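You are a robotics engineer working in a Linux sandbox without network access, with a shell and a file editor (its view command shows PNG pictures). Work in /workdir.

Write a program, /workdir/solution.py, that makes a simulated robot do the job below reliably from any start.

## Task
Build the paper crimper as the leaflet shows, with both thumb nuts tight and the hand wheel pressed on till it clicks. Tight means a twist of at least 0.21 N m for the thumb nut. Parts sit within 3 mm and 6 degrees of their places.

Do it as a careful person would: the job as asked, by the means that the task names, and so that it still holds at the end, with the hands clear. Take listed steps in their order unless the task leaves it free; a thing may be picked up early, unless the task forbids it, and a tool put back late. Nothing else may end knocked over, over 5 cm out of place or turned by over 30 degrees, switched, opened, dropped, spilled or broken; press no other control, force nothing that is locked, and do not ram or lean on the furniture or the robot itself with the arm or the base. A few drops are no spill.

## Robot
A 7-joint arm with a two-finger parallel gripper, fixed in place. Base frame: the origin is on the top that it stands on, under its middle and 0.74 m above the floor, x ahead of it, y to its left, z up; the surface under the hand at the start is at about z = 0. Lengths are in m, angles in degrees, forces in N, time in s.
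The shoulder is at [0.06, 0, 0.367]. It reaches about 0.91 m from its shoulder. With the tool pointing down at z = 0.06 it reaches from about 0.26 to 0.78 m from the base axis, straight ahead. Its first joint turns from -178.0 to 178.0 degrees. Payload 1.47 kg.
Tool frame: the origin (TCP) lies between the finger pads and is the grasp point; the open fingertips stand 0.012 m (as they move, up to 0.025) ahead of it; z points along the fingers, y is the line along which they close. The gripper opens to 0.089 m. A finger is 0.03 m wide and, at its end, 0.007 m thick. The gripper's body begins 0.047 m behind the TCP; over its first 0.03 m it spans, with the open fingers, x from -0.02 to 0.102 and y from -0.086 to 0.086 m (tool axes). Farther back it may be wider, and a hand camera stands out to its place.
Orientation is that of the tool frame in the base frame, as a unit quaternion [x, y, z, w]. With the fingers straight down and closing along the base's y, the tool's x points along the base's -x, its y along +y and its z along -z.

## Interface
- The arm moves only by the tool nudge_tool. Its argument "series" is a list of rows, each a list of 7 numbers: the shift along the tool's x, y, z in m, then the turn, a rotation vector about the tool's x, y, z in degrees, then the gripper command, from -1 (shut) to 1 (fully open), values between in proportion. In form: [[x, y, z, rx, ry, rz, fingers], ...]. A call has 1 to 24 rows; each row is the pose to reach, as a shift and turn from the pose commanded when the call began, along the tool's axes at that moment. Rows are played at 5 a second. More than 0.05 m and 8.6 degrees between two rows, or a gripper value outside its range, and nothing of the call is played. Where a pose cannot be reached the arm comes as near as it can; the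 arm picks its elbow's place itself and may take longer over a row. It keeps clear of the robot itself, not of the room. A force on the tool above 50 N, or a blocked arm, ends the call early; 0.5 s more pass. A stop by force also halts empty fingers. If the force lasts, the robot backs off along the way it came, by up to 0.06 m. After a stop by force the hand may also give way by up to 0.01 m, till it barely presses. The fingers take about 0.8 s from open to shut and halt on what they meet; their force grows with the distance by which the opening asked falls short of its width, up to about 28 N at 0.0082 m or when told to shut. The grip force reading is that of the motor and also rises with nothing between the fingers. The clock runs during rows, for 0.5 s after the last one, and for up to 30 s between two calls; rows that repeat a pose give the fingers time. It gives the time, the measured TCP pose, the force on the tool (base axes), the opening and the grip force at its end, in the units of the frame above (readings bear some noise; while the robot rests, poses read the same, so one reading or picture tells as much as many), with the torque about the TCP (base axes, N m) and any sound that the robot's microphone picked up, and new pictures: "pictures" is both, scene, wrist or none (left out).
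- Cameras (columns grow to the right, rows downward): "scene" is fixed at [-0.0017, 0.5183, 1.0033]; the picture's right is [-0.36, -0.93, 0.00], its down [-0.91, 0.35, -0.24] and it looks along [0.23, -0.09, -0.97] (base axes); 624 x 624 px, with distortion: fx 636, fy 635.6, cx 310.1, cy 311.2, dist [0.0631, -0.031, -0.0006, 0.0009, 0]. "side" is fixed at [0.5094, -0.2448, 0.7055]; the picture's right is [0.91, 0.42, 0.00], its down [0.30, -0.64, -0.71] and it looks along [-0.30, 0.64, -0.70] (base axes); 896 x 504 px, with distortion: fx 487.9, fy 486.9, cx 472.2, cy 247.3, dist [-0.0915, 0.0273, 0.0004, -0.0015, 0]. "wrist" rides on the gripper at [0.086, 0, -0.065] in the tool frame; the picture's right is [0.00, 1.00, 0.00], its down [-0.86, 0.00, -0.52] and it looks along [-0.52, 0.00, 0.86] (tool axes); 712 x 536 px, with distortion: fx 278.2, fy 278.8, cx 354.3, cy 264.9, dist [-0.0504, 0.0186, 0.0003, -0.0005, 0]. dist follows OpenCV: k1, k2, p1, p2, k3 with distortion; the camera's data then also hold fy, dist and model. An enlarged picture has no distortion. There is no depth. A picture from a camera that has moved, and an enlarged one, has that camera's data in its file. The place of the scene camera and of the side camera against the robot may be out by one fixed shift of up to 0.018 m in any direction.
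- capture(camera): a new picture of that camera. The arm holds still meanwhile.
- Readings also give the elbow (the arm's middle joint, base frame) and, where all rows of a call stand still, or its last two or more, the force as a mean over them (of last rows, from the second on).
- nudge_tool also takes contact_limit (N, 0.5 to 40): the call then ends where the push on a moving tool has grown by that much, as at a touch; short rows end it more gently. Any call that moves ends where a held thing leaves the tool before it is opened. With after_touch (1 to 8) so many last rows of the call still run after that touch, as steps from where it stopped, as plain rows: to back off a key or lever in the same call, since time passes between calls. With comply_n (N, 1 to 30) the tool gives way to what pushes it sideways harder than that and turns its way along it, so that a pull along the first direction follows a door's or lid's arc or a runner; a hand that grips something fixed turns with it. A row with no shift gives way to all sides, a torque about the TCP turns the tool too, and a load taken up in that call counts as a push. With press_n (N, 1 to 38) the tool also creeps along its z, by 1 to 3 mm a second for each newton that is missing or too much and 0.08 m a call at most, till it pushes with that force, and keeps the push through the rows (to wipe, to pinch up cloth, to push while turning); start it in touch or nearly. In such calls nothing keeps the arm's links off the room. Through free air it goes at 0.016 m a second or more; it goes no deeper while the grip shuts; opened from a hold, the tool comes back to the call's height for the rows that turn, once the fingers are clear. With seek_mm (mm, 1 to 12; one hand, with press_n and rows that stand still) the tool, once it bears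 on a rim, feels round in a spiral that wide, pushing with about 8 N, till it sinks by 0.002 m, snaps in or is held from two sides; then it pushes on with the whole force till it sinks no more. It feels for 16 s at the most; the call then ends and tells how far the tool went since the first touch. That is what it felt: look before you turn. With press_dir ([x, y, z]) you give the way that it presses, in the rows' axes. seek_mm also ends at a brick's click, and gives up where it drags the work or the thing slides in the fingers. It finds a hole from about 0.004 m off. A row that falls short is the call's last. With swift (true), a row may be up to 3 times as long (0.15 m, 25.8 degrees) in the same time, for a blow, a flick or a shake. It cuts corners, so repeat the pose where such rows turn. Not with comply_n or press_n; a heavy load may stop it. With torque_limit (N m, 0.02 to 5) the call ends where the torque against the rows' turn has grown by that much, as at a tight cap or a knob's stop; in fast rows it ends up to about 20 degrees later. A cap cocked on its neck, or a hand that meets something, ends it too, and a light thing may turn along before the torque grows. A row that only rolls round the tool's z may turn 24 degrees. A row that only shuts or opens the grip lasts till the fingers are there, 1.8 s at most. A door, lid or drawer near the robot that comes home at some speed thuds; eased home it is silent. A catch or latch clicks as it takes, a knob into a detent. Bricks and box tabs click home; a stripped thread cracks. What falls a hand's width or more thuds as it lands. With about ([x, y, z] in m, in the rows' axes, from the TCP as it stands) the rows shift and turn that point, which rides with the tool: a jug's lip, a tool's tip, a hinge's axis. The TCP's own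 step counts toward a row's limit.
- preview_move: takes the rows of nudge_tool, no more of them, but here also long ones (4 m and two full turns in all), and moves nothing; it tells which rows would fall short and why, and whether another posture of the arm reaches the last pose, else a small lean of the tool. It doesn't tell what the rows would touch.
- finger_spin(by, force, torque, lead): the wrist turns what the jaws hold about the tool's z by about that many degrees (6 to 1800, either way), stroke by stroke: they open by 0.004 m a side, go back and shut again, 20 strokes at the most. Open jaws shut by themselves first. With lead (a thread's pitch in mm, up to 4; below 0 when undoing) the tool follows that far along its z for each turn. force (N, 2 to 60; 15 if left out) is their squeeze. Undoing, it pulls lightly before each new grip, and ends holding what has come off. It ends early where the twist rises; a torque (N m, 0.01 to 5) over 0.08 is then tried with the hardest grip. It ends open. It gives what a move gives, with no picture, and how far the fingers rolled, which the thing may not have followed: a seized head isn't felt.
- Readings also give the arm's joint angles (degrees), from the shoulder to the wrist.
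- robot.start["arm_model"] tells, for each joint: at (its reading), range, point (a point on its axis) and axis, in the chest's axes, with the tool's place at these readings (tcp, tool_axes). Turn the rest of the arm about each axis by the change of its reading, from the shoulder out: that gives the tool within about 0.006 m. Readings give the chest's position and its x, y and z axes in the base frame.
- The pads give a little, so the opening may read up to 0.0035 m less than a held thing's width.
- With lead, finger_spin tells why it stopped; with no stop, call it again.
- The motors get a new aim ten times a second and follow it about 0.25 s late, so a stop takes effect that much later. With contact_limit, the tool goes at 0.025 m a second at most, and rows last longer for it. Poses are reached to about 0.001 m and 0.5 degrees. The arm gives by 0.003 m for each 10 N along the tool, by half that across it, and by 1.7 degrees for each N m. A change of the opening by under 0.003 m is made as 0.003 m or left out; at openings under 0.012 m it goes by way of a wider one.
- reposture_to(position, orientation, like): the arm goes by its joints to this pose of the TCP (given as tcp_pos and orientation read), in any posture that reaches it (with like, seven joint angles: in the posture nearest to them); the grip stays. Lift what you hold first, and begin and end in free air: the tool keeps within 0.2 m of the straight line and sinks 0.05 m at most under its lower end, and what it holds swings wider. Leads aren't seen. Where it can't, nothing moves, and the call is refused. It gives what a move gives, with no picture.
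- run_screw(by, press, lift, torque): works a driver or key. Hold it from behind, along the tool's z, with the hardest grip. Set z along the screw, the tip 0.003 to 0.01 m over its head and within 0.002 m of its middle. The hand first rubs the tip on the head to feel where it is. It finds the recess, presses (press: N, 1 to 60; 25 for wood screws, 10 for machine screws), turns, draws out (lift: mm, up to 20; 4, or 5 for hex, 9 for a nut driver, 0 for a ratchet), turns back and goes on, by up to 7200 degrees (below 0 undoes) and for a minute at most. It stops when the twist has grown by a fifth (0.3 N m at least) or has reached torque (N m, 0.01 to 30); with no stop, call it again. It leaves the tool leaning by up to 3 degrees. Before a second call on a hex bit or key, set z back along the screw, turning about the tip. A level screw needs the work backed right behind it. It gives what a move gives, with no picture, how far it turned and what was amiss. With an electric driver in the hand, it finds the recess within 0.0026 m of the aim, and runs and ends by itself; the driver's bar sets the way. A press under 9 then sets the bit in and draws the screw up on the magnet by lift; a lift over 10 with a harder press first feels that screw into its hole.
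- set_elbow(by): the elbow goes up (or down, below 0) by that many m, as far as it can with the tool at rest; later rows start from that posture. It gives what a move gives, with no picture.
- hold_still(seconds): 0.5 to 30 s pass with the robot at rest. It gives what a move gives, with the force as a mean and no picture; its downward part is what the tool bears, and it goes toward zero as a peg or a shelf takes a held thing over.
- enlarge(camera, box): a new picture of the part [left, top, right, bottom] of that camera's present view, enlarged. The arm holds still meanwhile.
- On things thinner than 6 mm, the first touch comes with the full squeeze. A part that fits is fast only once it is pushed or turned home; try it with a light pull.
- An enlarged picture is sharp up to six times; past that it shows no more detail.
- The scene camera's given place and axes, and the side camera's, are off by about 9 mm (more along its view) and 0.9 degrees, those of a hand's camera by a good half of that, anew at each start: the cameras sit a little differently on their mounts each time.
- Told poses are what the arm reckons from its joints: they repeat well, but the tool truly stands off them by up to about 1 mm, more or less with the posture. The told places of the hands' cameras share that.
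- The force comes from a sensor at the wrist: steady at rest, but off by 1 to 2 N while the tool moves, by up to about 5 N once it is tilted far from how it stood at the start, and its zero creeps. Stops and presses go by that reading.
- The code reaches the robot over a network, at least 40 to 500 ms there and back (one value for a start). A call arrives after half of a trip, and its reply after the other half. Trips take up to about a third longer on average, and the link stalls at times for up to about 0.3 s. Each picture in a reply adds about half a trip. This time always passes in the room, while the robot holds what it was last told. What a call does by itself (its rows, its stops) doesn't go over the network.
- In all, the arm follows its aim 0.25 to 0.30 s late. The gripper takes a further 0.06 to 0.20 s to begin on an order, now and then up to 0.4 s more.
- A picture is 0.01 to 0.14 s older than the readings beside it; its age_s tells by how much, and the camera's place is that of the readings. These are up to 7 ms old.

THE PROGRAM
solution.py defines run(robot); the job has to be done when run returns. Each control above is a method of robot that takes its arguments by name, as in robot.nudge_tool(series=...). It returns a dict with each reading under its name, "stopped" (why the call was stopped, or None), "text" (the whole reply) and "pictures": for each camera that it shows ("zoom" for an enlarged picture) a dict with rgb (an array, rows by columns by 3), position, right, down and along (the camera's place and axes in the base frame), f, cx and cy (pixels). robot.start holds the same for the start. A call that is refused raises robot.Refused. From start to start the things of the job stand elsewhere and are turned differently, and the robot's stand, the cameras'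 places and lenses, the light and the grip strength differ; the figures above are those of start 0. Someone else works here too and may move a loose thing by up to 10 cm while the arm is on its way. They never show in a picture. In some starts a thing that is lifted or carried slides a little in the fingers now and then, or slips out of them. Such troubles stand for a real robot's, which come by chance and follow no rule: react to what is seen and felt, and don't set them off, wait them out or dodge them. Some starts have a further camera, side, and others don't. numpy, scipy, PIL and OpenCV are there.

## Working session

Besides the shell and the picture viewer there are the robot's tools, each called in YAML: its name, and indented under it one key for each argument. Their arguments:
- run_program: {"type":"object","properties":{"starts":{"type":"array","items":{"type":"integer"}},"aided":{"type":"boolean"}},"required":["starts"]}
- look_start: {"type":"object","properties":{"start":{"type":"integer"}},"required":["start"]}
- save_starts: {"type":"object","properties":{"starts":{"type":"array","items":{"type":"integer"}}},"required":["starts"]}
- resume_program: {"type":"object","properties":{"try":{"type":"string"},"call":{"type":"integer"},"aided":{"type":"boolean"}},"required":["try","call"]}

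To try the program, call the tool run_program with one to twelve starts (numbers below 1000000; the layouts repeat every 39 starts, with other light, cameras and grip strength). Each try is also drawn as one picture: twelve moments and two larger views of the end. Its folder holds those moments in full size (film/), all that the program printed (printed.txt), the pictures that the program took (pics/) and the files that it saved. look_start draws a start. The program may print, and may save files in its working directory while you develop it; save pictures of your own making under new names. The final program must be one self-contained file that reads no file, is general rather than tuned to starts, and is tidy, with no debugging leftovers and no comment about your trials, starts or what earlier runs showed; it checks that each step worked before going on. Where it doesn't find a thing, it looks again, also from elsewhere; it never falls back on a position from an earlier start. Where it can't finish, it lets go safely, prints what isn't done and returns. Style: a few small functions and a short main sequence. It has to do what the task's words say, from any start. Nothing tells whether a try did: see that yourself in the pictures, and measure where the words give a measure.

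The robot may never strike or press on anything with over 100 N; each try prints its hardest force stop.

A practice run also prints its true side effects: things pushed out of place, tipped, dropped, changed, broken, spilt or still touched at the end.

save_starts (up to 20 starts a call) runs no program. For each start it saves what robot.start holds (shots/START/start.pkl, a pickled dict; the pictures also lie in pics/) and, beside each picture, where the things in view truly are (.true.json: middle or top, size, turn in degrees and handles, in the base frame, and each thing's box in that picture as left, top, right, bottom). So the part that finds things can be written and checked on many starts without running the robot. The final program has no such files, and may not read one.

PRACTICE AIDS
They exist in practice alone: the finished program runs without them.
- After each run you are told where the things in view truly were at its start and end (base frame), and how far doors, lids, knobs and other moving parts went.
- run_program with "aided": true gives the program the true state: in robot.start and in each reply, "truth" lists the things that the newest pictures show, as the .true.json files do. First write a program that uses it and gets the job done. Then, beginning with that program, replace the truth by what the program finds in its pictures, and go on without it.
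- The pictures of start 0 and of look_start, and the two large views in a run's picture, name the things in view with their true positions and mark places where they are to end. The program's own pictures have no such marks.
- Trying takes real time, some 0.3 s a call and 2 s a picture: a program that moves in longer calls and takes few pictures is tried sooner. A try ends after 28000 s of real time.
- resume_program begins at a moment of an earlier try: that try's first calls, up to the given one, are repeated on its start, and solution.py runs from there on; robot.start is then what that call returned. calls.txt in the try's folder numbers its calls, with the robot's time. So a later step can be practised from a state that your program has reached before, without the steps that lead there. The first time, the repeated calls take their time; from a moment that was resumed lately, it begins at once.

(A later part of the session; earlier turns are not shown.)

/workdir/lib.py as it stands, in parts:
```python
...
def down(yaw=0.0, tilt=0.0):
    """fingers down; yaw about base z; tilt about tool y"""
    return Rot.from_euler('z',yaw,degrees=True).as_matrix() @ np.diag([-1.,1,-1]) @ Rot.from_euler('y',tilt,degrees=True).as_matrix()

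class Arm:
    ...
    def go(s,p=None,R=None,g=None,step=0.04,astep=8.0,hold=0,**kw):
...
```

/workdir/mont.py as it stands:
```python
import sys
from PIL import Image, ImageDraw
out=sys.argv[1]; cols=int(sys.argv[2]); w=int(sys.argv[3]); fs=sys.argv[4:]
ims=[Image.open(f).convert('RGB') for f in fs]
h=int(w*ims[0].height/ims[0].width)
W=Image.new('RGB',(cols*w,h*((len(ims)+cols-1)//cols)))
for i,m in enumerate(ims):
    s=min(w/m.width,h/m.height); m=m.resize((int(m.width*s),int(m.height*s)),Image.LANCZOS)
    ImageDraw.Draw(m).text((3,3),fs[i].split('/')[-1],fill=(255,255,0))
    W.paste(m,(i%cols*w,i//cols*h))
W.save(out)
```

View /workdir/start0/pics/000_scene.png

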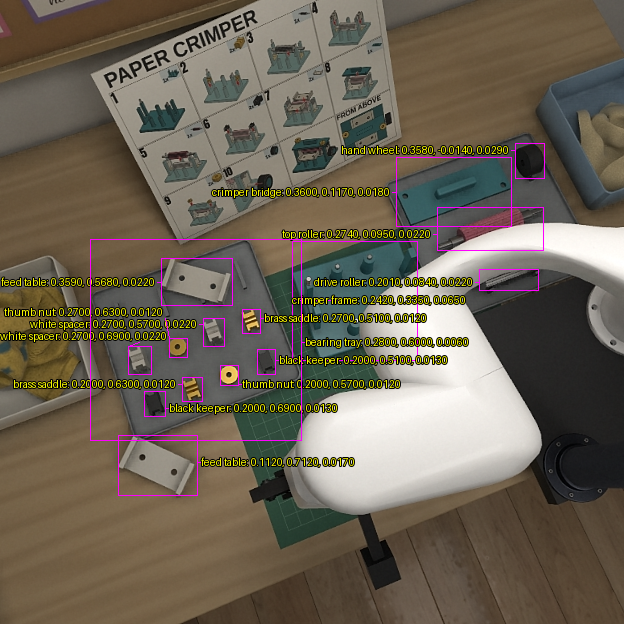

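```bash
cd /workdir; cat shots/0/pics/000_scene.true.json | head -c 2500; echo; ls shots/0 shots/0/pics runs/007*/ runs/007*/pics | head -120; cat runs/007*/calls.txt | head -30; cat solution.py | head -60
```

```text
{"time_s": 0.0, "things": [{"name": "crimper frame", "centre": [0.242, 0.335, 0.065], "size": [0.184, 0.15, 0.129], "yaw": -94.0, "tilt": 0, "foot_top_z": [0.0, 0.129], "box": [292, 241, 417, 360]}, {"name": "brass saddle", "centre": [0.2, 0.63, 0.012], "size": [0.019, 0.032, 0.016], "yaw": -90.0, "tilt": 0, "foot_top_z": [0.004, 0.02], "box": [182, 377, 202, 401]}, {"name": "brass saddle", "centre": [0.27, 0.51, 0.012], "size": [0.019, 0.032, 0.016], "yaw": -90.0, "tilt": 0, "foot_top_z": [0.004, 0.02], "box": [242, 309, 260, 333]}, {"name": "white spacer", "centre": [0.27, 0.69, 0.022], "size": [0.019, 0.032, 0.036], "yaw": -90.0, "tilt": 0, "foot_top_z": [0.004, 0.041], "box": [128, 346, 151, 374]}, {"name": "white spacer", "centre": [0.27, 0.57, 0.022], "size": [0.019, 0.032, 0.036], "yaw": -90.0, "tilt": 0, "foot_top_z": [0.004, 0.041], "box": [203, 318, 224, 346]}, {"name": "black keeper", "centre": [0.2, 0.51, 0.013], "size": [0.019, 0.032, 0.019], "yaw": -90.0, "tilt": 0, "foot_top_z": [0.004, 0.023], "box": [257, 349, 275, 374]}, {"name": "black keeper", "centre": [0.2, 0.69, 0.013], "size": [0.019, 0.032, 0.019], "yaw": -90.0, "tilt": 0, "foot_top_z": [0.004, 0.023], "box": [144, 391, 165, 416]}, {"name": "drive roller", "centre": [0.201, 0.084, 0.022], "size": [0.036, 0.036, 0.206], "yaw": 180.0, "tilt": 90, "foot_top_z": [0.003, 0.041], "box": [479, 269, 538, 290]}, {"name": "top roller", "centre": [0.274, 0.095, 0.022], "size": [0.036, 0.036, 0.184], "yaw": 180.0, "tilt": 90, "foot_top_z": [0.003, 0.041], "box": [437, 207, 543, 250]}, {"name":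 "feed table", "centre": [0.359, 0.568, 0.022], "size": [0.1, 0.048, 0.02], "yaw": 54.0, "tilt": 0, "foot_top_z": [0.012, 0.032], "box": [161, 258, 232, 305]}, {"name": "feed table", "centre": [0.112, 0.712, 0.017], "size": [0.1, 0.048, 0.02], "yaw": 45.0, "tilt": 7, "foot_top_z": [0.0, 0.033], "box": [118, 435, 197, 495]}, {"name": "crimper bridge", "centre": [0.36, 0.117, 0.018], "size": [0.182, 0.06, 0.028], "yaw": -90.0, "tilt": 0, "foot_top_z": [0.004, 0.032], "box": [396, 157, 511, 226]}, {"name": "thumb nut", "centre": [0.27, 0.63, 0.012], "size": [0.028, 0.028, 0.015], "yaw": 180.0, "tilt": 0, "foot_top_z": [0.004, 0.019], "box": [169, 338, 187, 357]}, {"name": "thumb nut", "centre": [0.2, 0.57, 0.012], "size": [0.028, 0.028, 0.015], "yaw": 180.0, "tilt": 0, "foot_top_z": [0.004, 0.019], "box": [220, 365, 238, 385]}, {"name": "hand wheel", "centre": [0.358, -0.014, 0.029], "size": [0.05, 0.05, 0.0
runs/007_start0/:
calls.txt
film
film.png
log.pkl
pics
printed.txt
solution.py

runs/007_start0/pics:
000_scene.json
000_scene.png
000_side.json
000_side.png
000_wrist.json
000_wrist.png
002_wrist.json
002_wrist.png
003_zoom.json
003_zoom.png
005_zoom.json
005_zoom.png
006_zoom.json
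006_zoom.png
008_wrist.json
008_wrist.png
009_zoom.json
009_zoom.png
010_zoom.json
010_zoom.png
011_zoom.json
011_zoom.png
014_wrist.json
014_wrist.png
015_zoom.json
015_zoom.png
016_zoom.json
016_zoom.png
017_zoom.json
017_zoom.png
019_wrist.json
019_wrist.png
020_zoom.json
020_zoom.png
022_zoom.json
022_zoom.png
023_zoom.json
023_zoom.png
025_wrist.json
025_wrist.png
026_zoom.json
026_zoom.png
027_zoom.json
027_zoom.png
028_zoom.json
028_zoom.png
031_wrist.json
031_wrist.png
032_zoom.json
032_zoom.png
033_zoom.json
033_zoom.png
034_zoom.json
034_zoom.png
036_wrist.json
036_wrist.png
037_zoom.json
037_zoom.png
039_zoom.json
039_zoom.png
040_zoom.json
040_zoom.png
042_wrist.json
042_wrist.png
043_zoom.json
043_zoom.png
044_zoom.json
044_zoom.png
045_zoom.json
045_zoom.png
048_wrist.json
048_wrist.png
049_zoom.json
049_zoom.png
050_zoom.json
050_zoom.png
051_zoom.json
051_zoom.png
053_wrist.json
053_wrist.png
054_zoom.json
054_zoom.png
056_zoom.json
056_zoom.png
057_zoom.json
057_zoom.png
059_wrist.json
059_wrist.png
062_wrist.json
062_wrist.png
063_zoom.json
063_zoom.png
064_zoom.json
064_zoom.png
065_zoom.json
065_zoom.png
066_zoom.json
066_zoom.png
068_wrist.json
068_wrist.png
070_zoom.json
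070_zoom.png
071_zoom.json
071_zoom.png
072_zoom.json
072_zoom.png
073_zoom.json
073_zoom.png
075_wrist.json
075_wrist.png
1 3.1 s nudge_tool
2 4.9 s nudge_tool
3 5.2 s enlarge
4 5.5 s enlarge
5 5.7 s enlarge
6 7.5 s nudge_tool
7 8.5 s nudge_tool
8 8.8 s enlarge
9 9.0 s enlarge
10 9.3 s enlarge
11 11.4 s nudge_tool
12 12.3 s nudge_tool
13 12.6 s enlarge
14 12.9 s enlarge
15 13.2 s enlarge
16 15.2 s nudge_tool
17 16.1 s nudge_tool
18 16.4 s enlarge
19 16.7 s enlarge
20 17.0 s enlarge
21 18.5 s nudge_tool
22 19.4 s nudge_tool
23 19.7 s enlarge
24 20.0 s enlarge
25 20.3 s enlarge
26 22.4 s nudge_tool
27 23.3 s nudge_tool
28 23.6 s enlarge
29 23.9 s enlarge
30 24.2 s enlarge
import numpy as np, cv2, pickle, json
from scipy.spatial.transform import Rotation as Rot
from PIL import Image

def down(yaw=0.0, tilt=0.0):
    """fingers down; yaw about base z; tilt about tool y"""
    return Rot.from_euler('z',yaw,degrees=True).as_matrix() @ np.diag([-1.,1,-1]) @ Rot.from_euler('y',tilt,degrees=True).as_matrix()

class Arm:
    def __init__(s, robot):
        s.r=robot; s.last=robot.start; s.g=1.0
    @property
    def p(s): return np.array(s.last['tcp_pos'],float)
    @property
    def R(s): return Rot.from_quat(s.last['orientation']).as_matrix()
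    def go(s,p=None,R=None,g=None,step=0.04,astep=8.0,hold=0,**kw):
        p=s.p if p is None else np.array(p,float); R=s.R if R is None else R
        if g is not None: s.g=g
        while True:
            d=s.R.T@(p-s.p); w=Rot.from_matrix(s.R.T@R).as_rotvec(degrees=True)
            n=int(max(1,np.ceil(np.linalg.norm(d)/step),np.ceil(np.linalg.norm(w)/astep)))
            m=min(n,24-hold)
            rows=[[*(d*(i+1)/n),*(w*(i+1)/n),s.g] for i in range(m)]
            if m==n: rows+= [rows[-1]]*hold
            s.last=s.r.nudge_tool(series=[[float(x) for x in r] for r in rows],**kw)
            if m==n or s.last['stopped']: break
        if s.last['stopped']: print('STOP',s.last['stopped'])
        return s.last
    def brief(s,tag=''):
        l=s.last
        print(tag,'t',l['clock'],'p',l['tcp_pos'],'q',l['orientation'],'F',l['contact_force'],'T',l['ft_torque'],'op',l['opening'],l['grip_force'],'j',l.get('joint angles'))

def save(pic,name):
    Image.fromarray(pic['rgb']).save(name+'.png')
    pickle.dump({k:v for k,v in pic.items() if k!='rgb'},open(name+'.pkl','wb'))

def project(pic,P):
    P=np.atleast_2d(np.asarray(P,float))-pic['position']
    z=P@pic['along']; x=P@pic['right']/z; y=P@pic['down']/z
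    if pic.get('dist') is not None:
        k1,k2,p1,p2,k3=pic['dist']; r2=x*x+y*y; k=1+k1*r2+k2*r2*r2+k3*r2**3
        x,y=x*k+2*p1*x*y+p2*(r2+2*x*x), y*k+p1*(r2+2*y*y)+2*p2*x*y
    return np.c_[pic['f']*x+pic['cx'],pic.get('fy',pic['f'])*y+pic['cy']]

def wristcam(a):
    w=dict(a.r.start['pictures']['wrist']); R=a.R
    w['position']=a.p+R@[0.086,0,-0.065]; w['right']=R@[0,1,0]; w['down']=R@[-.856,0,-.517]; w['along']=R@[-.517,0,.856]
    return w

def zoom(a,P,size):
    w=wristcam(a); c=project(w,P)[0]; h=size/2*w['f']/((np.array(P)-w['position'])@w['along'])
    box=[int(max(0,c[0]-h*4/3)),int(max(0,c[1]-h)),int(min(711,c[0]+h*4/3)),int(min(535,c[1]+h))]
    r=a.r.enlarge(camera='wrist',box=box); print('zoom',box,r['text'][:12])
    return r['pictures']['zoom']

class Logged:
    """dev only: records every call"""
    def __init__(s,robot):
        s._r=robot; s.start=robot.start; s.Refused=robot.Refused; s.log=[]; s.n=0
    def __getattr__(s,name):
```

```bash
cd /workdir; grep -n "==" tab.txt; awk '/== feed table/,/== hand wheel/' tab.txt | cut -c1-150; awk '/== crimper frame/,/== drive/' tab.txt | cut -c1-100
```

```text
1:== bearing tray
42:== black keeper
83:== brass saddle
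124:== crimper bridge
165:== crimper frame
206:== crimper leaflet
247:== drive roller
288:== feed table
329:== hand wheel
370:== roller tray
411:== thumb nut
452:== top roller
493:== white spacer
== feed table
0 [([0.359, 0.568, 0.022], 54.0, 0), ([0.112, 0.712, 0.017], 45.0, 7)] {(0.1, 0.048, 0.02)}
1 [([0.363, 0.683, 0.022], -56.0, 0), ([0.368, 0.319, 0.01], 78.0, 0)] {(0.1, 0.048, 0.02)}
2 [([0.184, 0.766, 0.017], 104.0, 8), ([0.348, 0.504, 0.022], -108.0, 8)] {(0.1, 0.048, 0.02)}
3 [([0.374, 0.485, 0.022], 122.0, 0), ([0.453, 0.606, 0.016], -55.0, 7)] {(0.1, 0.048, 0.02)}
4 [([0.374, 0.47, 0.022], 99.0, 0), ([0.102, 0.607, 0.016], -35.0, 6)] {(0.1, 0.048, 0.02)}
5 [([0.159, 0.662, 0.017], -16.0, 11), ([0.398, 0.577, 0.022], 71.0, 0)] {(0.1, 0.048, 0.02)}
6 [([0.435, 0.608, 0.019], 174.0, 10), ([0.36, 0.44, 0.022], -90.0, 0)] {(0.1, 0.048, 0.02)}
7 [([0.442, 0.682, 0.016], 57.0, 8), ([0.367, 0.527, 0.022], 94.0, 0)] {(0.1, 0.048, 0.02)}
8 [([0.572, 0.392, 0.017], 59.0, 11), ([0.625, 0.119, 0.022], -106.0, 0)] {(0.1, 0.048, 0.02)}
9 [([0.391, 0.406, 0.01], 78.0, 0), ([0.348, 0.536, 0.022], -90.0, 0)] {(0.1, 0.048, 0.02)}
10 [([0.412, 0.681, 0.02], -87.0, 24), ([0.35, 0.535, 0.022], -90.0, 0)] {(0.1, 0.048, 0.02)}
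11 [([0.369, 0.618, 0.022], 165.0, 0), ([0.35, 0.485, 0.022], -90.0, 0)] {(0.1, 0.048, 0.02)}
12 [([0.383, 0.688, 0.022], 125.0, 0), ([0.35, 0.535, 0.022], -90.0, 0)] {(0.1, 0.048, 0.02)}
13 [([0.437, 0.631, 0.01], -86.0, 0), ([0.368, 0.509, 0.022], 130.0, 8)] {(0.1, 0.048, 0.02)}
14 [([0.124, 0.499, 0.017], -63.0, 9), ([0.381, 0.496, 0.022], -88.0, 0)] {(0.1, 0.048, 0.02)}
15 [([0.433, 0.617, 0.018], 3.0, 9), ([0.115, 0.611, 0.017], 160.0, 7)] {(0.1, 0.048, 0.02)}
16 [([0.41, 0.557, 0.021], 133.0, 13), ([0.381, 0.416, 0.022], -63.0, 0)] {(0.1, 0.048, 0.02)}
17 [([0.367, 0.63, 0.022], 127.0, 0), ([0.352, 0.497, 0.022], 104.0, 0)] {(0.1, 0.048, 0.02)}
18 [([0.342, 0.565, 0.022], -91.0, 0), ([0.446, 0.53, 0.016], -152.0, 7)] {(0.1, 0.048, 0.02)}
19 [([0.339, 0.607, 0.022], -101.0, 0), ([0.374, 0.425, 0.017], 84.0, 8)] {(0.1, 0.048, 0.02)}
20 [([0.443, 0.525, 0.017], -161.0, 7), ([0.35, 0.435, 0.022], -90.0, 0)] {(0.1, 0.048, 0.02)}
21 [([0.383, 0.606, 0.022], -42.0, 0), ([0.35, 0.485, 0.022], -90.0, 0)] {(0.1, 0.048, 0.02)}
22 [([0.418, 0.659, 0.02], -2.0, 11), ([0.361, 0.534, 0.022], 91.0, 0)] {(0.1, 0.048, 0.02)}
23 [([0.431, 0.661, 0.017], -112.0, 11), ([0.397, 0.515, 0.022], 90.0, 0)] {(0.1, 0.048, 0.02)}
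24 [([0.382, 0.646, 0.022], -160.0, 0), ([0.35, 0.535, 0.022], -90.0, 0)] {(0.1, 0.048, 0.02)}
25 [([0.365, 0.572, 0.022], -171.0, 0), ([0.39, 0.377, 0.017], -77.0, 8)] {(0.1, 0.048, 0.02)}
26 [([0.35, 0.665, 0.022], -90.0, 0), ([0.38, 0.432, 0.018], -65.0, 8)] {(0.1, 0.048, 0.02)}
27 [([0.442, 0.659, 0.016], 87.0, 16), ([0.357, 0.529, 0.022], -93.0, 0)] {(0.1, 0.048, 0.02)}
28 [([0.389, 0.571, 0.022], 46.0, 0), ([0.35, 0.435, 0.022], -90.0, 0)] {(0.1, 0.048, 0.02)}
29 [([0.423, 0.673, 0.017], 93.0, 17), ([0.366, 0.552, 0.022], -13.0, 0)] {(0.1, 0.048, 0.02)}
30 [([0.439, 0.678, 0.019], 60.0, 11), ([0.141, 0.606, 0.01], -90.0, 0)] {(0.1, 0.048, 0.02)}
31 [([0.764, 0.219, 0.022], 114.0, 0), ([0.662, 0.165, 0.022], 71.0, 0)] {(0.1, 0.048, 0.02)}
32 [([0.361, 0.567, 0.022], -91.0, 0), ([0.358, 0.437, 0.022], -91.0, 0)] {(0.1, 0.048, 0.02)}
33 [([0.436, 0.56, 0.018], 136.0, 8), ([0.331, 0.54, 0.021], 82.0, 8)] {(0.1, 0.048, 0.02)}
34 [([0.355, 0.667, 0.022], -90.0, 0), ([0.424, 0.689, 0.018], 90.0, 20)] {(0.1, 0.048, 0.02)}
35 [([0.439, 0.634, 0.017], -62.0, 9), ([0.122, 0.582, 0.016], 75.0, 10)] {(0.1, 0.048, 0.02)}
36 [([0.35, 0.615, 0.022], -90.0, 0), ([0.449, 0.598, 0.017], -171.0, 7)] {(0.1, 0.048, 0.02)}
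37 [([0.395, 0.631, 0.022], -114.0, 0), ([0.384, 0.47, 0.022], -85.0, 0)] {(0.1, 0.048, 0.02)}
38 [([0.168, 0.783, 0.01], -178.0, 0), ([0.424, 0.672, 0.019], -4.0, 10)] {(0.1, 0.048, 0.02)}
39 [([0.359, 0.568, 0.022], 54.0, 0), ([0.112, 0.712, 0.017], 45.0, 7)] {(0.1, 0.048, 0.02)}
== hand wheel
== crimper frame
0 [([0.242, 0.335, 0.065], -94.0, 0)] {(0.184, 0.15, 0.129)}
1 [([0.234, 0.351, 0.065], -93.0, 0)] {(0.184, 0.15, 0.129)}
2 [([0.245, 0.334, 0.065], -94.0, 0)] {(0.184, 0.15, 0.129)}
3 [([0.241, 0.29, 0.065], -87.0, 0)] {(0.184, 0.15, 0.129)}
4 [([0.249, 0.335, 0.065], -91.0, 0)] {(0.184, 0.15, 0.129)}
5 [([0.229, 0.249, 0.065], -94.0, 0)] {(0.184, 0.15, 0.129)}
6 [([0.248, 0.237, 0.065], -91.0, 0)] {(0.184, 0.15, 0.129)}
7 [([0.249, 0.33, 0.065], -90.0, 0)] {(0.184, 0.15, 0.129)}
8 [([0.398, 0.079, 0.065], -129.0, 0)] {(0.184, 0.15, 0.129)}
9 [([0.239, 0.348, 0.065], -96.0, 0)] {(0.184, 0.15, 0.129)}
10 [([0.243, 0.344, 0.065], -83.0, 0)] {(0.184, 0.15, 0.129)}
11 [([0.234, 0.288, 0.065], -95.0, 0)] {(0.184, 0.15, 0.129)}
12 [([0.242, 0.334, 0.065], -90.0, 0)] {(0.184, 0.15, 0.129)}
13 [([0.245, 0.345, 0.065], -90.0, 0)] {(0.184, 0.15, 0.129)}
14 [([0.263, 0.241, 0.065], -90.0, 0)] {(0.184, 0.15, 0.129)}
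15 [([0.25, 0.336, 0.065], -85.0, 0)] {(0.184, 0.15, 0.129)}
16 [([0.262, 0.241, 0.065], -83.0, 0)] {(0.184, 0.15, 0.129)}
17 [([0.23, 0.3, 0.065], -87.0, 0)] {(0.184, 0.15, 0.129)}
18 [([0.255, 0.244, 0.065], -85.0, 0)] {(0.184, 0.15, 0.129)}
19 [([0.24, 0.352, 0.065], -88.0, 0)] {(0.184, 0.15, 0.129)}
20 [([0.265, 0.247, 0.065], -87.0, 0)] {(0.184, 0.15, 0.129)}
21 [([0.253, 0.296, 0.065], -84.0, 0)] {(0.184, 0.15, 0.129)}
22 [([0.237, 0.347, 0.065], -93.0, 0)] {(0.184, 0.15, 0.129)}
23 [([0.24, 0.35, 0.065], -92.0, 0)] {(0.184, 0.15, 0.129)}
24 [([0.247, 0.351, 0.065], -90.0, 0)] {(0.184, 0.15, 0.129)}
25 [([0.258, 0.296, 0.065], -86.0, 0)] {(0.184, 0.15, 0.129)}
26 [([0.245, 0.345, 0.065], -90.0, 0)] {(0.184, 0.15, 0.129)}
27 [([0.232, 0.335, 0.065], -91.0, 0)] {(0.184, 0.15, 0.129)}
28 [([0.264, 0.246, 0.065], -84.0, 0)] {(0.184, 0.15, 0.129)}
29 [([0.247, 0.344, 0.065], -85.0, 0)] {(0.184, 0.15, 0.129)}
30 [([0.234, 0.342, 0.065], -88.0, 0)] {(0.184, 0.15, 0.129)}
31 [([0.407, 0.089, 0.065], -138.0, 0)] {(0.184, 0.15, 0.129)}
32 [([0.235, 0.247, 0.065], -89.0, 0)] {(0.184, 0.15, 0.129)}
33 [([0.233, 0.245, 0.065], -85.0, 0)] {(0.184, 0.15, 0.129)}
34 [([0.25, 0.338, 0.065], -86.0, 0)] {(0.184, 0.15, 0.129)}
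35 [([0.226, 0.303, 0.065], -89.0, 0)] {(0.184, 0.15, 0.129)}
36 [([0.246, 0.295, 0.065], -92.0, 0)] {(0.184, 0.15, 0.129)}
37 [([0.25, 0.282, 0.065], -89.0, 0)] {(0.184, 0.15, 0.129)}
38 [([0.231, 0.344, 0.065], -98.0, 0)] {(0.184, 0.15, 0.129)}
39 [([0.242, 0.335, 0.065], -94.0, 0)] {(0.184, 0.15, 0.129)}
== crimper leaflet
0 [] set()
1 [] set()
2 [] set()
3 [([0.538, 0.313, 0.133], -91.0, 0)] {(0.42, 0.193, 0.265)}
4 [] set()
5 [] set()
6 [([0.557, 0.257, 0.133], -84.0, 0)] {(0.42, 0.193, 0.265)}
7 [] set()
8 [] set()
9 [] set()
10 [] set()
11 [] set()
12 [([0.55, 0.367, 0.133], -88.0, 0)] {(0.42, 0.193, 0.265)}
13 [([0.535, 0.355, 0.133], -90.0, 0)] {(0.42, 0.193, 0.265)}
14 [] set()
15 [([0.561, 0.334, 0.133], -91.0, 0)] {(0.42, 0.193, 0.265)}
16 [] set()
17 [([0.553, 0.305, 0.133], -90.0, 0)] {(0.42, 0.193, 0.265)}
18 [([0.563, 0.235, 0.133], -93.0, 0)] {(0.42, 0.193, 0.265)}
19 [([0.557, 0.368, 0.133], -87.0, 0)] {(0.42, 0.193, 0.265)}
20 [([0.544, 0.251, 0.133], -88.0, 0)] {(0.42, 0.193, 0.265)}
21 [] set()
22 [] set()
23 [] set()
24 [] set()
25 [([0.551, 0.297, 0.133], -89.0, 0)] {(0.42, 0.193, 0.265)}
26 [] set()
27 [] set()
28 [] set()
29 [] set()
30 [([0.562, 0.34, 0.133], -89.0, 0)] {(0.42, 0.193, 0.265)}
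31 [] set()
32 [] set()
33 [] set()
34 [([0.566, 0.376, 0.133], -92.0, 0)] {(0.42, 0.193, 0.265)}
35 [] set()
36 [([0.545, 0.325, 0.133], -87.0, 0)] {(0.42, 0.193, 0.265)}
37 [] set()
38 [] set()
39 [] set()
== drive roller
```

```bash
cd /workdir; python3 mont.py pics/a.png 3 600 shots/{0,3,8,14,22,31,34,38,10}/pics/000_wrist.png; python3 mont.py pics/b.png 4 470 shots/{1,3,8,14,22,31,34,38,10,5,6,7}/pics/000_scene.png; ls runs/*/pics/*zoom.png | wc -l; ls pics
```

```text
119
a.png
b.png
leaf0.png
leaf1.png
m1.png
```

View /workdir/pics/a.png

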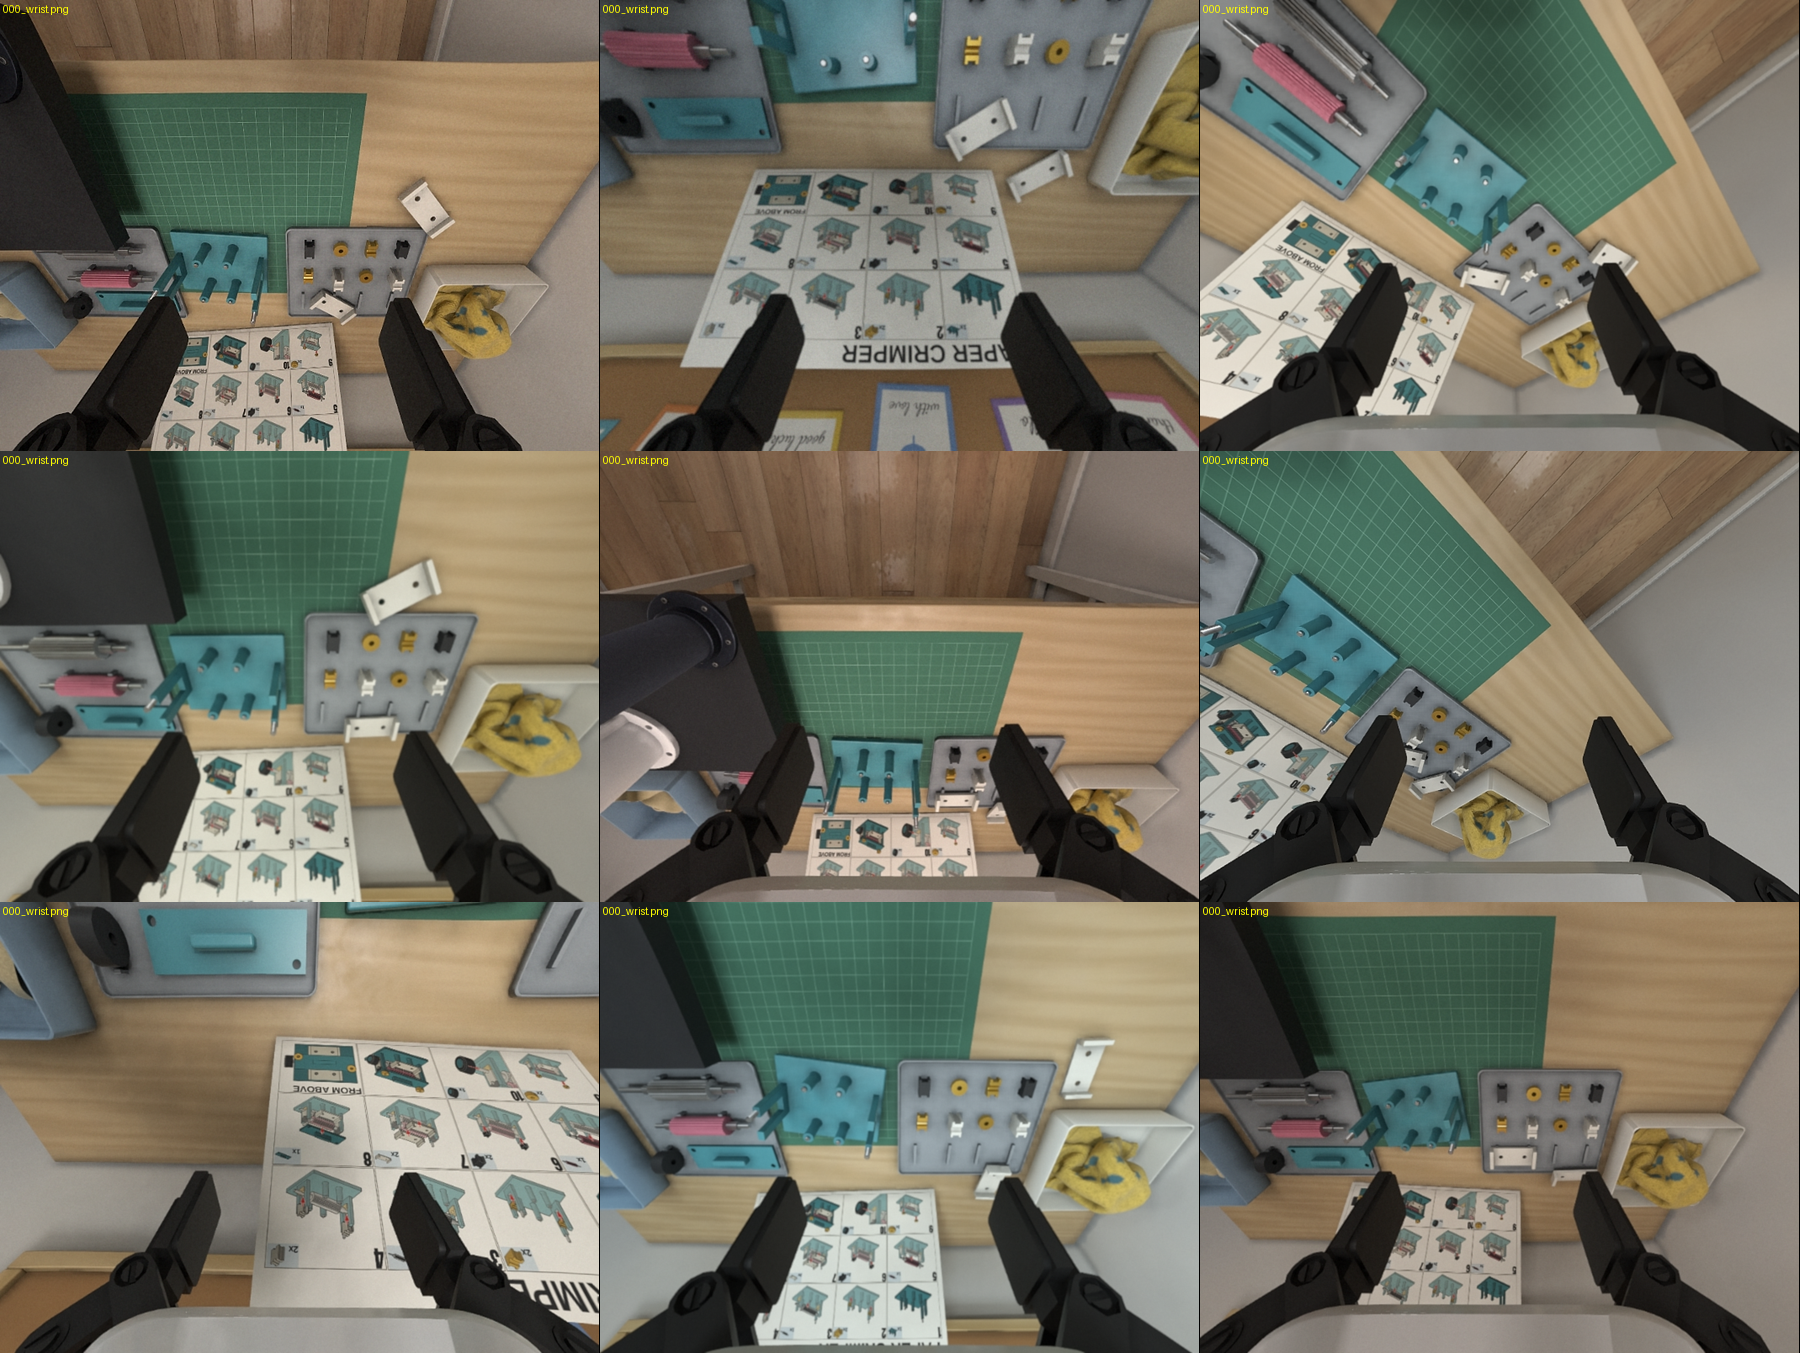

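```bash
cd /workdir; sed -n 60,200p runs/009*/solution.py; cut -c1-200 runs/009*/printed.txt | head -150
```

```text
    def __getattr__(s,name):
        f=getattr(s._r,name)
        def call(**kw):
            r=f(**kw); s.n+=1
            e={k:v for k,v in r.items() if k!='pictures'}
            e['call']=name; e['n']=s.n; e['args']=kw
            e['pictures']={c:{k:(v if k!='rgb' else cv2.imencode('.png',v)[1]) for k,v in p.items()} for c,p in (r.get('pictures') or {}).items()}
            with open('log.pkl','ab') as fh: pickle.dump(e,fh)
            return r
        return call

def run(robot):
    np.set_printoptions(precision=2,suppress=True,linewidth=200)
    robot=Logged(robot)
    a=Arm(robot)
    a.go([0.242,0.42,0.2],down(-4),g=-0.5)
    p0=np.array([0.242,0.42,0.2])
    def rep(tag):
        print(tag,a.last['clock'],(a.p-p0)*1000,Rot.from_matrix(down(-4).T@a.R).as_rotvec(degrees=True),a.last['contact_force'],a.last['ft_torque'],a.last['stopped'])
    def rows(rs,**kw):
        a.last=robot.nudge_tool(series=[[*map(float,r),0,0,0,a.g] if len(r)==3 else [*map(float,r),a.g] for r in rs],**kw)
    rep('arr')
    for i in range(3): a.last=robot.hold_still(seconds=0.5); rep('hold')
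    for i in range(2): rows([[0,0,0]]); rep('zero')
    for d in ([.0003,0,0],[.0003,0,0],[-.0003,0,0],[-.0003,0,0],[0,.0003,0],[0,.0003,0],[0,-.0003,0],[0,-.0003,0],[0,0,0,0,0,.3],[0,0,0,0,0,-.3],[0,0,0,.3,0,0],[0,0,0,-.3,0,0]):
        rows([d]); rep(str(d))
    for i in range(3): a.go(p0,down(-4)); rep('go')
    for i in range(5): rows([[0,0,.004]]); rep('down')
    rows([[0,0,.02]],contact_limit=3); rep('down guarded')
    rows([[0,0,-.04]]); rep('up')
    a.last=robot.hold_still(seconds=0.5); rep('hold')
    p0=np.array([0.05,0.42,0.04])
    a.go([0.05,0.42,0.2],down(-4)); a.go(p0,down(-4)); rep('low')
    for lim,step in ((2,.025),(2,.002),(5,.002),(5,.001),(1,.001)):
        a.go(p0-[0,0,0.005 if step<.01 else 0],down(-4)); n=min(24,int(.025/step))
        rows([[0,0,step*(i+1)] for i in range(n)],contact_limit=lim); rep(f'touch {lim} {step}'); print(a.last['text'].split('\n')[:2])
        a.last=robot.hold_still(seconds=0.5); rep('hold')
        rows([[0,0,0]]); rep('zero')
        rows([[0,0,-.005]]); rep('up5')
    a.go([0.05,0.42,0.2],down(-4))
arr 2.1 [ 0.2  0.2 -0.5] [ 0.01  0.23 -0.45] [-0.1, -0.2, -0.1] [0.04, -0.02, 0.01] None
hold 3.3 [-0.3  0.2  0.3] [-0.11  0.   -0.33] [-0.2, 0.0, 0.1] [-0.01, -0.03, 0.0] None
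hold 4.5 [-0.3  0.2  0.3] [-0.11  0.   -0.33] [-0.2, 0.1, 0.2] [-0.01, -0.03, 0.0] None
hold 5.7 [-0.3  0.2  0.3] [-0.11  0.   -0.33] [-0.2, 0.1, 0.1] [-0.02, -0.04, 0.0] None
zero 6.6 [-0.4  0.2  0.3] [-0.11  0.   -0.33] [-0.3, 0.1, 0.2] [-0.03, -0.05, 0.0] None
zero 7.5 [-0.3  0.2  0.3] [-0.11  0.   -0.33] [-0.1, 0.0, 0.2] [0.0, -0.02, 0.0] None
[0.0003, 0, 0] 8.4 [-0.4  0.2  0.3] [-0.11  0.   -0.33] [-0.1, 0.0, 0.1] [0.0, -0.02, 0.0] None
[0.0003, 0, 0] 9.4 [-0.3  0.2  0.3] [-0.11  0.   -0.33] [-0.2, 0.0, 0.1] [-0.01, -0.03, 0.0] None
[-0.0003, 0, 0] 10.3 [-0.3  0.2  0.3] [-0.11  0.   -0.33] [-0.2, -0.1, 0.1] [0.0, -0.03, 0.0] None
[-0.0003, 0, 0] 11.2 [-0.3  0.2  0.3] [-0.11  0.   -0.33] [-0.1, 0.0, 0.0] [0.0, -0.03, -0.01] None
[0, 0.0003, 0] 12.2 [-0.3  0.2  0.3] [-0.11  0.   -0.33] [-0.3, 0.0, 0.2] [-0.01, -0.04, 0.0] None
[0, 0.0003, 0] 13.1 [0.1 1.1 0.2] [-0.11  0.12 -0.33] [-0.1, -0.1, 0.1] [0.01, -0.02, 0.0] None
[0, -0.0003, 0] 14.0 [0.1 1.1 0.3] [-0.11  0.   -0.33] [-0.2, 0.0, 0.1] [-0.01, -0.03, 0.0] None
[0, -0.0003, 0] 14.9 [-0.4  0.1  0.4] [-0.11  0.   -0.33] [-0.1, 0.0, 0.0] [0.0, -0.02, 0.0] None
[0, 0, 0, 0, 0, 0.3] 15.8 [-0.4  0.1  0.3] [-0.11  0.    0.24] [0.0, -0.1, 0.0] [0.0, -0.01, 0.0] None
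[0, 0, 0, 0, 0, -0.3] 16.8 [-0.4  0.1  0.3] [-0.11  0.    0.24] [-0.2, 0.0, -0.1] [0.0, -0.03, 0.0] None
[0, 0, 0, 0.3, 0, 0] 17.7 [-0.4  0.1  0.1] [0.35 0.22 0.13] [-0.1, -0.1, 0.0] [0.01, -0.03, 0.0] None
[0, 0, 0, -0.3, 0, 0] 18.7 [-0.4  0.2  0.3] [-0.11  0.    0.13] [-0.1, -0.1, 0.1] [0.02, -0.02, 0.0] None
go 19.6 [ 0.5 -0.2  0. ] [-0.11  0.   -0.33] [-0.1, 0.0, 0.1] [0.0, -0.02, 0.0] None
go 20.6 [-0.6  0.3  0.1] [0.35 0.22 0.13] [-0.1, -0.1, 0.1] [0.0, -0.02, 0.0] None
go 21.5 [ 0.4 -0.2  0.1] [-0.11  0.    0.13] [-0.1, 0.0, 0.1] [-0.01, -0.02, 0.0] None
down 22.4 [ 0.2 -0.1 -4.1] [-0.11  0.    0.13] [0.0, -0.1, 0.2] [0.0, 0.0, 0.0] None
down 23.4 [ 0.4  0.  -8.8] [-0.11  0.12  0.13] [-0.1, -0.1, 0.2] [0.0, -0.02, 0.0] None
down 24.4 [  0.5  -0.1 -11.7] [-0.11  0.    0.13] [-0.2, 0.1, 0.2] [-0.01, -0.03, 0.0] None
down 25.3 [  0.6   0.2 -16.4] [-0.11  0.12  0.13] [0.0, 0.1, 0.3] [-0.02, -0.01, 0.0] None
down 26.2 [  0.7   0.  -20.6] [0.   0.11 0.13] [-0.1, 0.0, 0.2] [-0.01, -0.03, 0.0] None
down guarded 27.8 [  0.9  -0.5 -40.1] [-0.11  0.12  0.24] [0.0, 0.1, 0.1] [-0.01, -0.01, 0.0] None
up 28.7 [ 0.5  0.1 -0.4] [-0.11  0.    0.13] [0.4, -0.1, -0.1] [0.02, 0.04, 0.0] None
hold 29.9 [ 0.7  0.3 -0.5] [-0.11  0.    0.13] [0.0, 0.0, 0.1] [0.0, -0.02, 0.0] None
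low 33.2 [-0.4 -0.3  0.6] [ 0.35  0.1  -0.33] [-0.3, 0.0, 0.0] [-0.02, -0.04, 0.01] None
touch 2 0.025 35.8 [ -0.2   0.4 -14.5] [-0.23  0.01  0.13] [-0.1, 0.0, 0.9] [0.0, 0.0, 0.0] stopped in row 1: the force on the tool changed by as much as was asked; the commanded pose now lies on the 
['clock: 35.8', 'tcp_pos: [0.0498, 0.4204, 0.0255]']
hold 37.0 [ -0.1   0.2 -14.5] [-0.34  0.01  0.13] [-0.1, 0.1, 0.5] [0.01, -0.01, 0.0] None
zero 37.9 [ -0.1   0.2 -14.5] [-0.34  0.01  0.13] [-0.1, 0.1, 0.6] [0.0, -0.02, -0.01] None
up5 38.8 [ -0.3   0.  -10.3] [-0.34  0.01  0.13] [-0.1, -0.2, 0.0] [0.01, -0.03, 0.0] None
touch 2 0.002 41.9 [  0.2   0.7 -14.5] [0.23 0.11 0.13] [0.0, -0.2, 0.4] [0.02, -0.03, 0.0] stopped in row 7: the force on the tool changed by as much as was asked; the commanded pose now lies on the 
['clock: 41.9', 'tcp_pos: [0.0502, 0.4207, 0.0255]']
hold 43.1 [  0.2   0.7 -14.6] [0.23 0.11 0.13] [0.0, 0.0, 0.4] [0.02, -0.02, 0.0] None
zero 44.0 [  0.2   0.7 -14.6] [0.23 0.11 0.13] [0.1, 0.0, 0.4] [0.02, -0.02, 0.0] None
up5 44.9 [  0.    0.2 -10.5] [0.23 0.11 0.13] [-0.2, 0.0, 0.1] [0.0, -0.02, 0.0] None
touch 5 0.002 48.1 [  0.    0.8 -14.5] [-0.23  0.01 -0.45] [-0.2, -0.1, 0.6] [0.02, -0.01, 0.0] stopped in row 8: the force on the tool changed by as much as was asked; the commanded pose now lies on 
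['clock: 48.1', 'tcp_pos: [0.05, 0.4208, 0.0255]']
hold 49.3 [  0.    0.8 -14.5] [-0.23  0.01 -0.45] [-0.3, 0.0, 0.6] [0.03, -0.02, 0.0] None
zero 50.2 [  0.    0.8 -14.5] [-0.23  0.01 -0.45] [-0.2, 0.0, 0.4] [0.02, -0.01, 0.0] None
up5 51.2 [-0.1  0.7 -9.5] [-0.23  0.01 -0.45] [-0.3, -0.1, 0.1] [0.0, -0.05, -0.01] None
touch 5 0.001 55.5 [  0.5  -0.2 -14.7] [-0.23  0.01  0.13] [-0.2, -0.3, 0.3] [0.0, -0.02, 0.0] stopped in row 14: the force on the tool changed by as much as was asked; the commanded pose now lies on 
['clock: 55.5', 'tcp_pos: [0.0505, 0.4198, 0.0253]']
hold 56.7 [  0.5  -0.2 -14.7] [-0.23  0.01  0.13] [-0.3, 0.0, 0.2] [0.01, -0.02, 0.0] None
zero 57.6 [  0.5  -0.2 -14.7] [-0.23  0.01  0.13] [-0.2, 0.1, 0.2] [0.0, -0.02, -0.01] None
up5 58.6 [ 0.7 -0.3 -9.1] [-0.34  0.01  0.13] [-0.1, -0.1, 0.0] [0.01, -0.02, 0.0] None
touch 1 0.001 62.5 [ -0.5  -0.1 -14.6] [0.35 0.1  0.13] [-0.1, -0.2, 0.6] [-0.01, -0.03, 0.0] stopped in row 11: the force on the tool changed by as much as was asked; the commanded pose now lies on t
['clock: 62.5', 'tcp_pos: [0.0495, 0.4199, 0.0254]']
hold 63.7 [ -0.5  -0.1 -14.6] [0.35 0.1  0.13] [-0.2, -0.2, 0.4] [0.0, -0.04, -0.01] None
zero 64.6 [ -0.5  -0.1 -14.6] [0.35 0.1  0.13] [-0.1, -0.2, 0.4] [0.0, -0.04, 0.0] None
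up5 65.5 [ -0.3  -0.6 -10.3] [0.35 0.1  0.13] [-0.3, 0.0, 0.1] [-0.01, -0.05, 0.0] None
```

```bash
cd /workdir; cat lib.py devlog.py > /tmp/head.py; cat /tmp/head.py > solution.py; cat >> solution.py <<'EOF'

def run(robot):
    np.set_printoptions(precision=2,suppress=True,linewidth=200)
    a=Arm(robot)
    p0=np.array([0.242,0.42,0.2])
    a.go(p0,down(-4),g=-0.5,hold=3)
    def rep(tag):
        print(tag,(a.p-p0)*1000,Rot.from_matrix(down(-4).T@a.R).as_rotvec(degrees=True),a.last['joint angles'])
    def rows(rs,**kw):
        a.last=robot.nudge_tool(series=[[*map(float,r),0,0,0,a.g] if len(r)==3 else [*map(float,r),a.g] for r in rs],**kw)
    rep('arr')
    c=0
    for s in [1]*14+[-1]*14:
        c+=s*.1; rows([[0,0,0,0,0,s*.1]]*2); rep(f'rz {c:.1f}')
    for s in [1]*12+[-1]*12:
        c+=s*.2; rows([[0,s*.0002,0]]*2); rep(f'y {c:.1f}')
    for s in [1]*12+[-1]*12:
        c+=s*.2; rows([[s*.0002,0,0]]*2); rep(f'x {c:.1f}')
    for d in ([.003,0,0],[-.003,0,0],[0,.003,0],[0,-.003,0],[0,0,.005],[0,0,-.005],[0,0,-.01],[0,0,0,2,2,2],[0,0,0,-2,-2,-2]):
        for k in range(2):
            rows([d,d,[0,0,0],[0,0,0],[0,0,0]]); rep(f'out and back {d}')
    for d in ([0,0,-.01],[0.005,0,-.01]):
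        rows([np.array(d)*(1-i/20) for i in range(21)]+[[0,0,0]]); rep(f'slow back {d}')
EOF
```

```text
(no output)
```

run_program:
  starts: [0]
  aided: true

```text
start 0: the program ran to its end; ended at 130 s after 97 calls; force stops 0; side effects: none; picture: runs/010_start0/film.png
truly, at the start (base frame, m): crimper frame middle [0.242, 0.335, 0.065], turned -94.0 degrees; brass saddle middle [0.2, 0.63, 0.012], turned -90.0 degrees; brass saddle middle [0.27, 0.51, 0.012], turned -90.0 degrees; white spacer middle [0.27, 0.69, 0.022], turned -90.0 degrees; white spacer middle [0.27, 0.57, 0.022], turned -90.0 degrees; black keeper middle [0.2, 0.51, 0.013], turned -90.0 degrees; black keeper middle [0.2, 0.69, 0.013], turned -90.0 degrees; drive roller middle [0.201, 0.084, 0.022], turned 180.0 degrees; top roller middle [0.274, 0.095, 0.022], turned 180.0 degrees; feed table middle [0.359, 0.568, 0.022], turned 54.0 degrees; feed table middle [0.112, 0.712, 0.017], turned 45.0 degrees; crimper bridge middle [0.36, 0.117, 0.018], turned -90.0 degrees; thumb nut middle [0.27, 0.63, 0.012], turned 180.0 degrees; thumb nut middle [0.2, 0.57, 0.012], turned 180.0 degrees; hand wheel middle [0.358, -0.014, 0.029], turned 180.0 degrees; bearing tray middle [0.28, 0.6, 0.006], turned -90.0 degrees
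truly, at the end (base frame, m): crimper frame middle [0.242, 0.335, 0.065], turned -94.0 degrees; brass saddle middle [0.2, 0.63, 0.012], turned -90.0 degrees; brass saddle middle [0.27, 0.51, 0.012], turned -90.0 degrees; white spacer middle [0.27, 0.69, 0.022], turned -90.0 degrees; white spacer middle [0.27, 0.57, 0.022], turned -90.0 degrees; black keeper middle [0.2, 0.51, 0.013], turned -90.0 degrees; black keeper middle [0.2, 0.69, 0.013], turned -90.0 degrees; drive roller middle [0.201, 0.084, 0.022], turned 180.0 degrees; top roller middle [0.274, 0.095, 0.022], turned 180.0 degrees; feed table middle [0.359, 0.568, 0.022], turned 54.0 degrees; feed table middle [0.112, 0.712, 0.017], turned 45.0 degrees; crimper bridge middle [0.36, 0.117, 0.018], turned -90.0 degrees; thumb nut middle [0.27, 0.63, 0.012], turned 180.0 degrees; thumb nut middle [0.2, 0.57, 0.012], turned 180.0 degrees; hand wheel middle [0.358, -0.014, 0.029], turned 180.0 degrees; bearing tray middle [0.28, 0.6, 0.006], turned -90.0 degrees
[-0.11  0.   -0.22] [72.2, 8.3, -5.5, 129.7, 1.3, 42.0, -110.5]
x 0.4 [-1.2  0.4  0.4] [-0.11  0.   -0.33] [72.2, 8.3, -5.5, 129.7, 1.3, 42.0, -110.5]
x 0.2 [-1.2  0.4  0.4] [-0.11  0.   -0.33] [72.2, 8.3, -5.5, 129.7, 1.3, 42.0, -110.5]
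x 0.0 [-0.1 -0.1  0.2] [-0.11  0.   -0.22] [72.1, 8.3, -5.6, 129.7, 1.3, 42.0, -110.6]
out and back [0.003, 0, 0] [-0.3  0.   0.1] [-0.11  0.   -0.22] [72.0, 8.4, -5.5, 129.7, 1.3, 42.0, -110.6]
out and back [0.003, 0, 0] [-0.4  0.1  0.1] [-0.11  0.   -0.22] [72.0, 8.4, -5.4, 129.7, 1.2, 41.9, -110.6]
out and back [-0.003, 0, 0] [ 0.1  0.6 -0.1] [-0.11  0.   -0.33] [71.9, 8.5, -5.3, 129.5, 1.2, 42.0, -110.6]
out and back [-0.003, 0, 0] [ 0.4  0.4 -0.2] [-0.11  0.   -0.33] [71.8, 8.5, -5.3, 129.5, 1.2, 41.9, -110.6]
out and back [0, 0.003, 0] [0.1 0.1 0.1] [-0.11  0.   -0.22] [71.7, 8.4, -5.2, 129.7, 1.2, 41.9, -110.6]
out and back [0, 0.003, 0] [0.1 0.7 0.4] [-0.11  0.   -0.22] [71.7, 8.5, -5.1, 129.4, 1.2, 42.0, -110.5]
out and back [0, -0.003, 0] [-0.1  0.4  0.1] [-0.11  0.   -0.22] [71.6, 8.4, -5.0, 129.5, 1.2, 42.0, -110.5]
out and back [0, -0.003, 0] [0.  0.2 0. ] [-0.11  0.   -0.22] [71.5, 8.4, -4.9, 129.6, 1.1, 42.0, -110.5]
out and back [0, 0, 0.005] [-0.2  0.  -0.1] [-0.11  0.   -0.22] [71.3, 8.4, -4.8, 129.6, 1.1, 41.9, -110.5]
out and back [0, 0, 0.005] [-0.2  0.  -0.1] [-0.11  0.   -0.22] [71.2, 8.4, -4.7, 129.6, 1.1, 41.9, -110.5]
out and back [0, 0, -0.005] [-0.1  0.  -0.3] [-0.11  0.   -0.22] [71.1, 8.4, -4.5, 129.6, 1.1, 41.9, -110.5]
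out and back [0, 0, -0.005] [-0.1  0.1 -0.2] [-0.11  0.   -0.22] [70.9, 8.4, -4.4, 129.6, 1.0, 41.9, -110.4]
out and back [0, 0, -0.01] [-0.5  0.  -0.1] [-0.11  0.   -0.33] [70.7, 8.4, -4.1, 129.6, 1.0, 41.9, -110.4]
out and back [0, 0, -0.01] [-0.6 -0.3 -0.2] [-0.11  0.   -0.33] [70.4, 8.3, -3.9, 129.7, 0.9, 41.9, -110.3]
out and back [0, 0, 0, 2, 2, 2] [ 0.   0.8 -0.4] [ 0.    0.   -0.22] [75.9, 8.6, -9.4, 129.4, 2.2, 42.1, -111.2]
out and back [0, 0, 0, 2, 2, 2] [ 0.4  0.5 -0.2] [ 0.23 -0.01 -0.22] [75.8, 8.7, -9.3, 129.2, 2.0, 42.4, -111.1]
out and back [0, 0, 0, -2, -2, -2] [0.  0.1 0. ] [ 0.23  0.11 -0.33] [75.6, 8.6, -9.1, 129.3, 2.0, 42.4, -111.2]
out and back [0, 0, 0, -2, -2, -2] [-0.4  0.6 -0.1] [ 0.23 -0.12 -0.33] [75.5, 8.6, -8.9, 129.4, 1.7, 42.2, -110.8]
slow back [0, 0, -0.01] [-0.3  0.2  0.2] [ 0.11 -0.12 -0.33] [75.2, 8.5, -8.6, 129.4, 1.6, 42.2, -110.8]
slow back [0.005, 0, -0.01] [0.2 0.  0.1] [ 0.11 -0.12 -0.33] [74.9, 8.6, -8.4, 129.4, 1.6, 42.2, -110.8]
```

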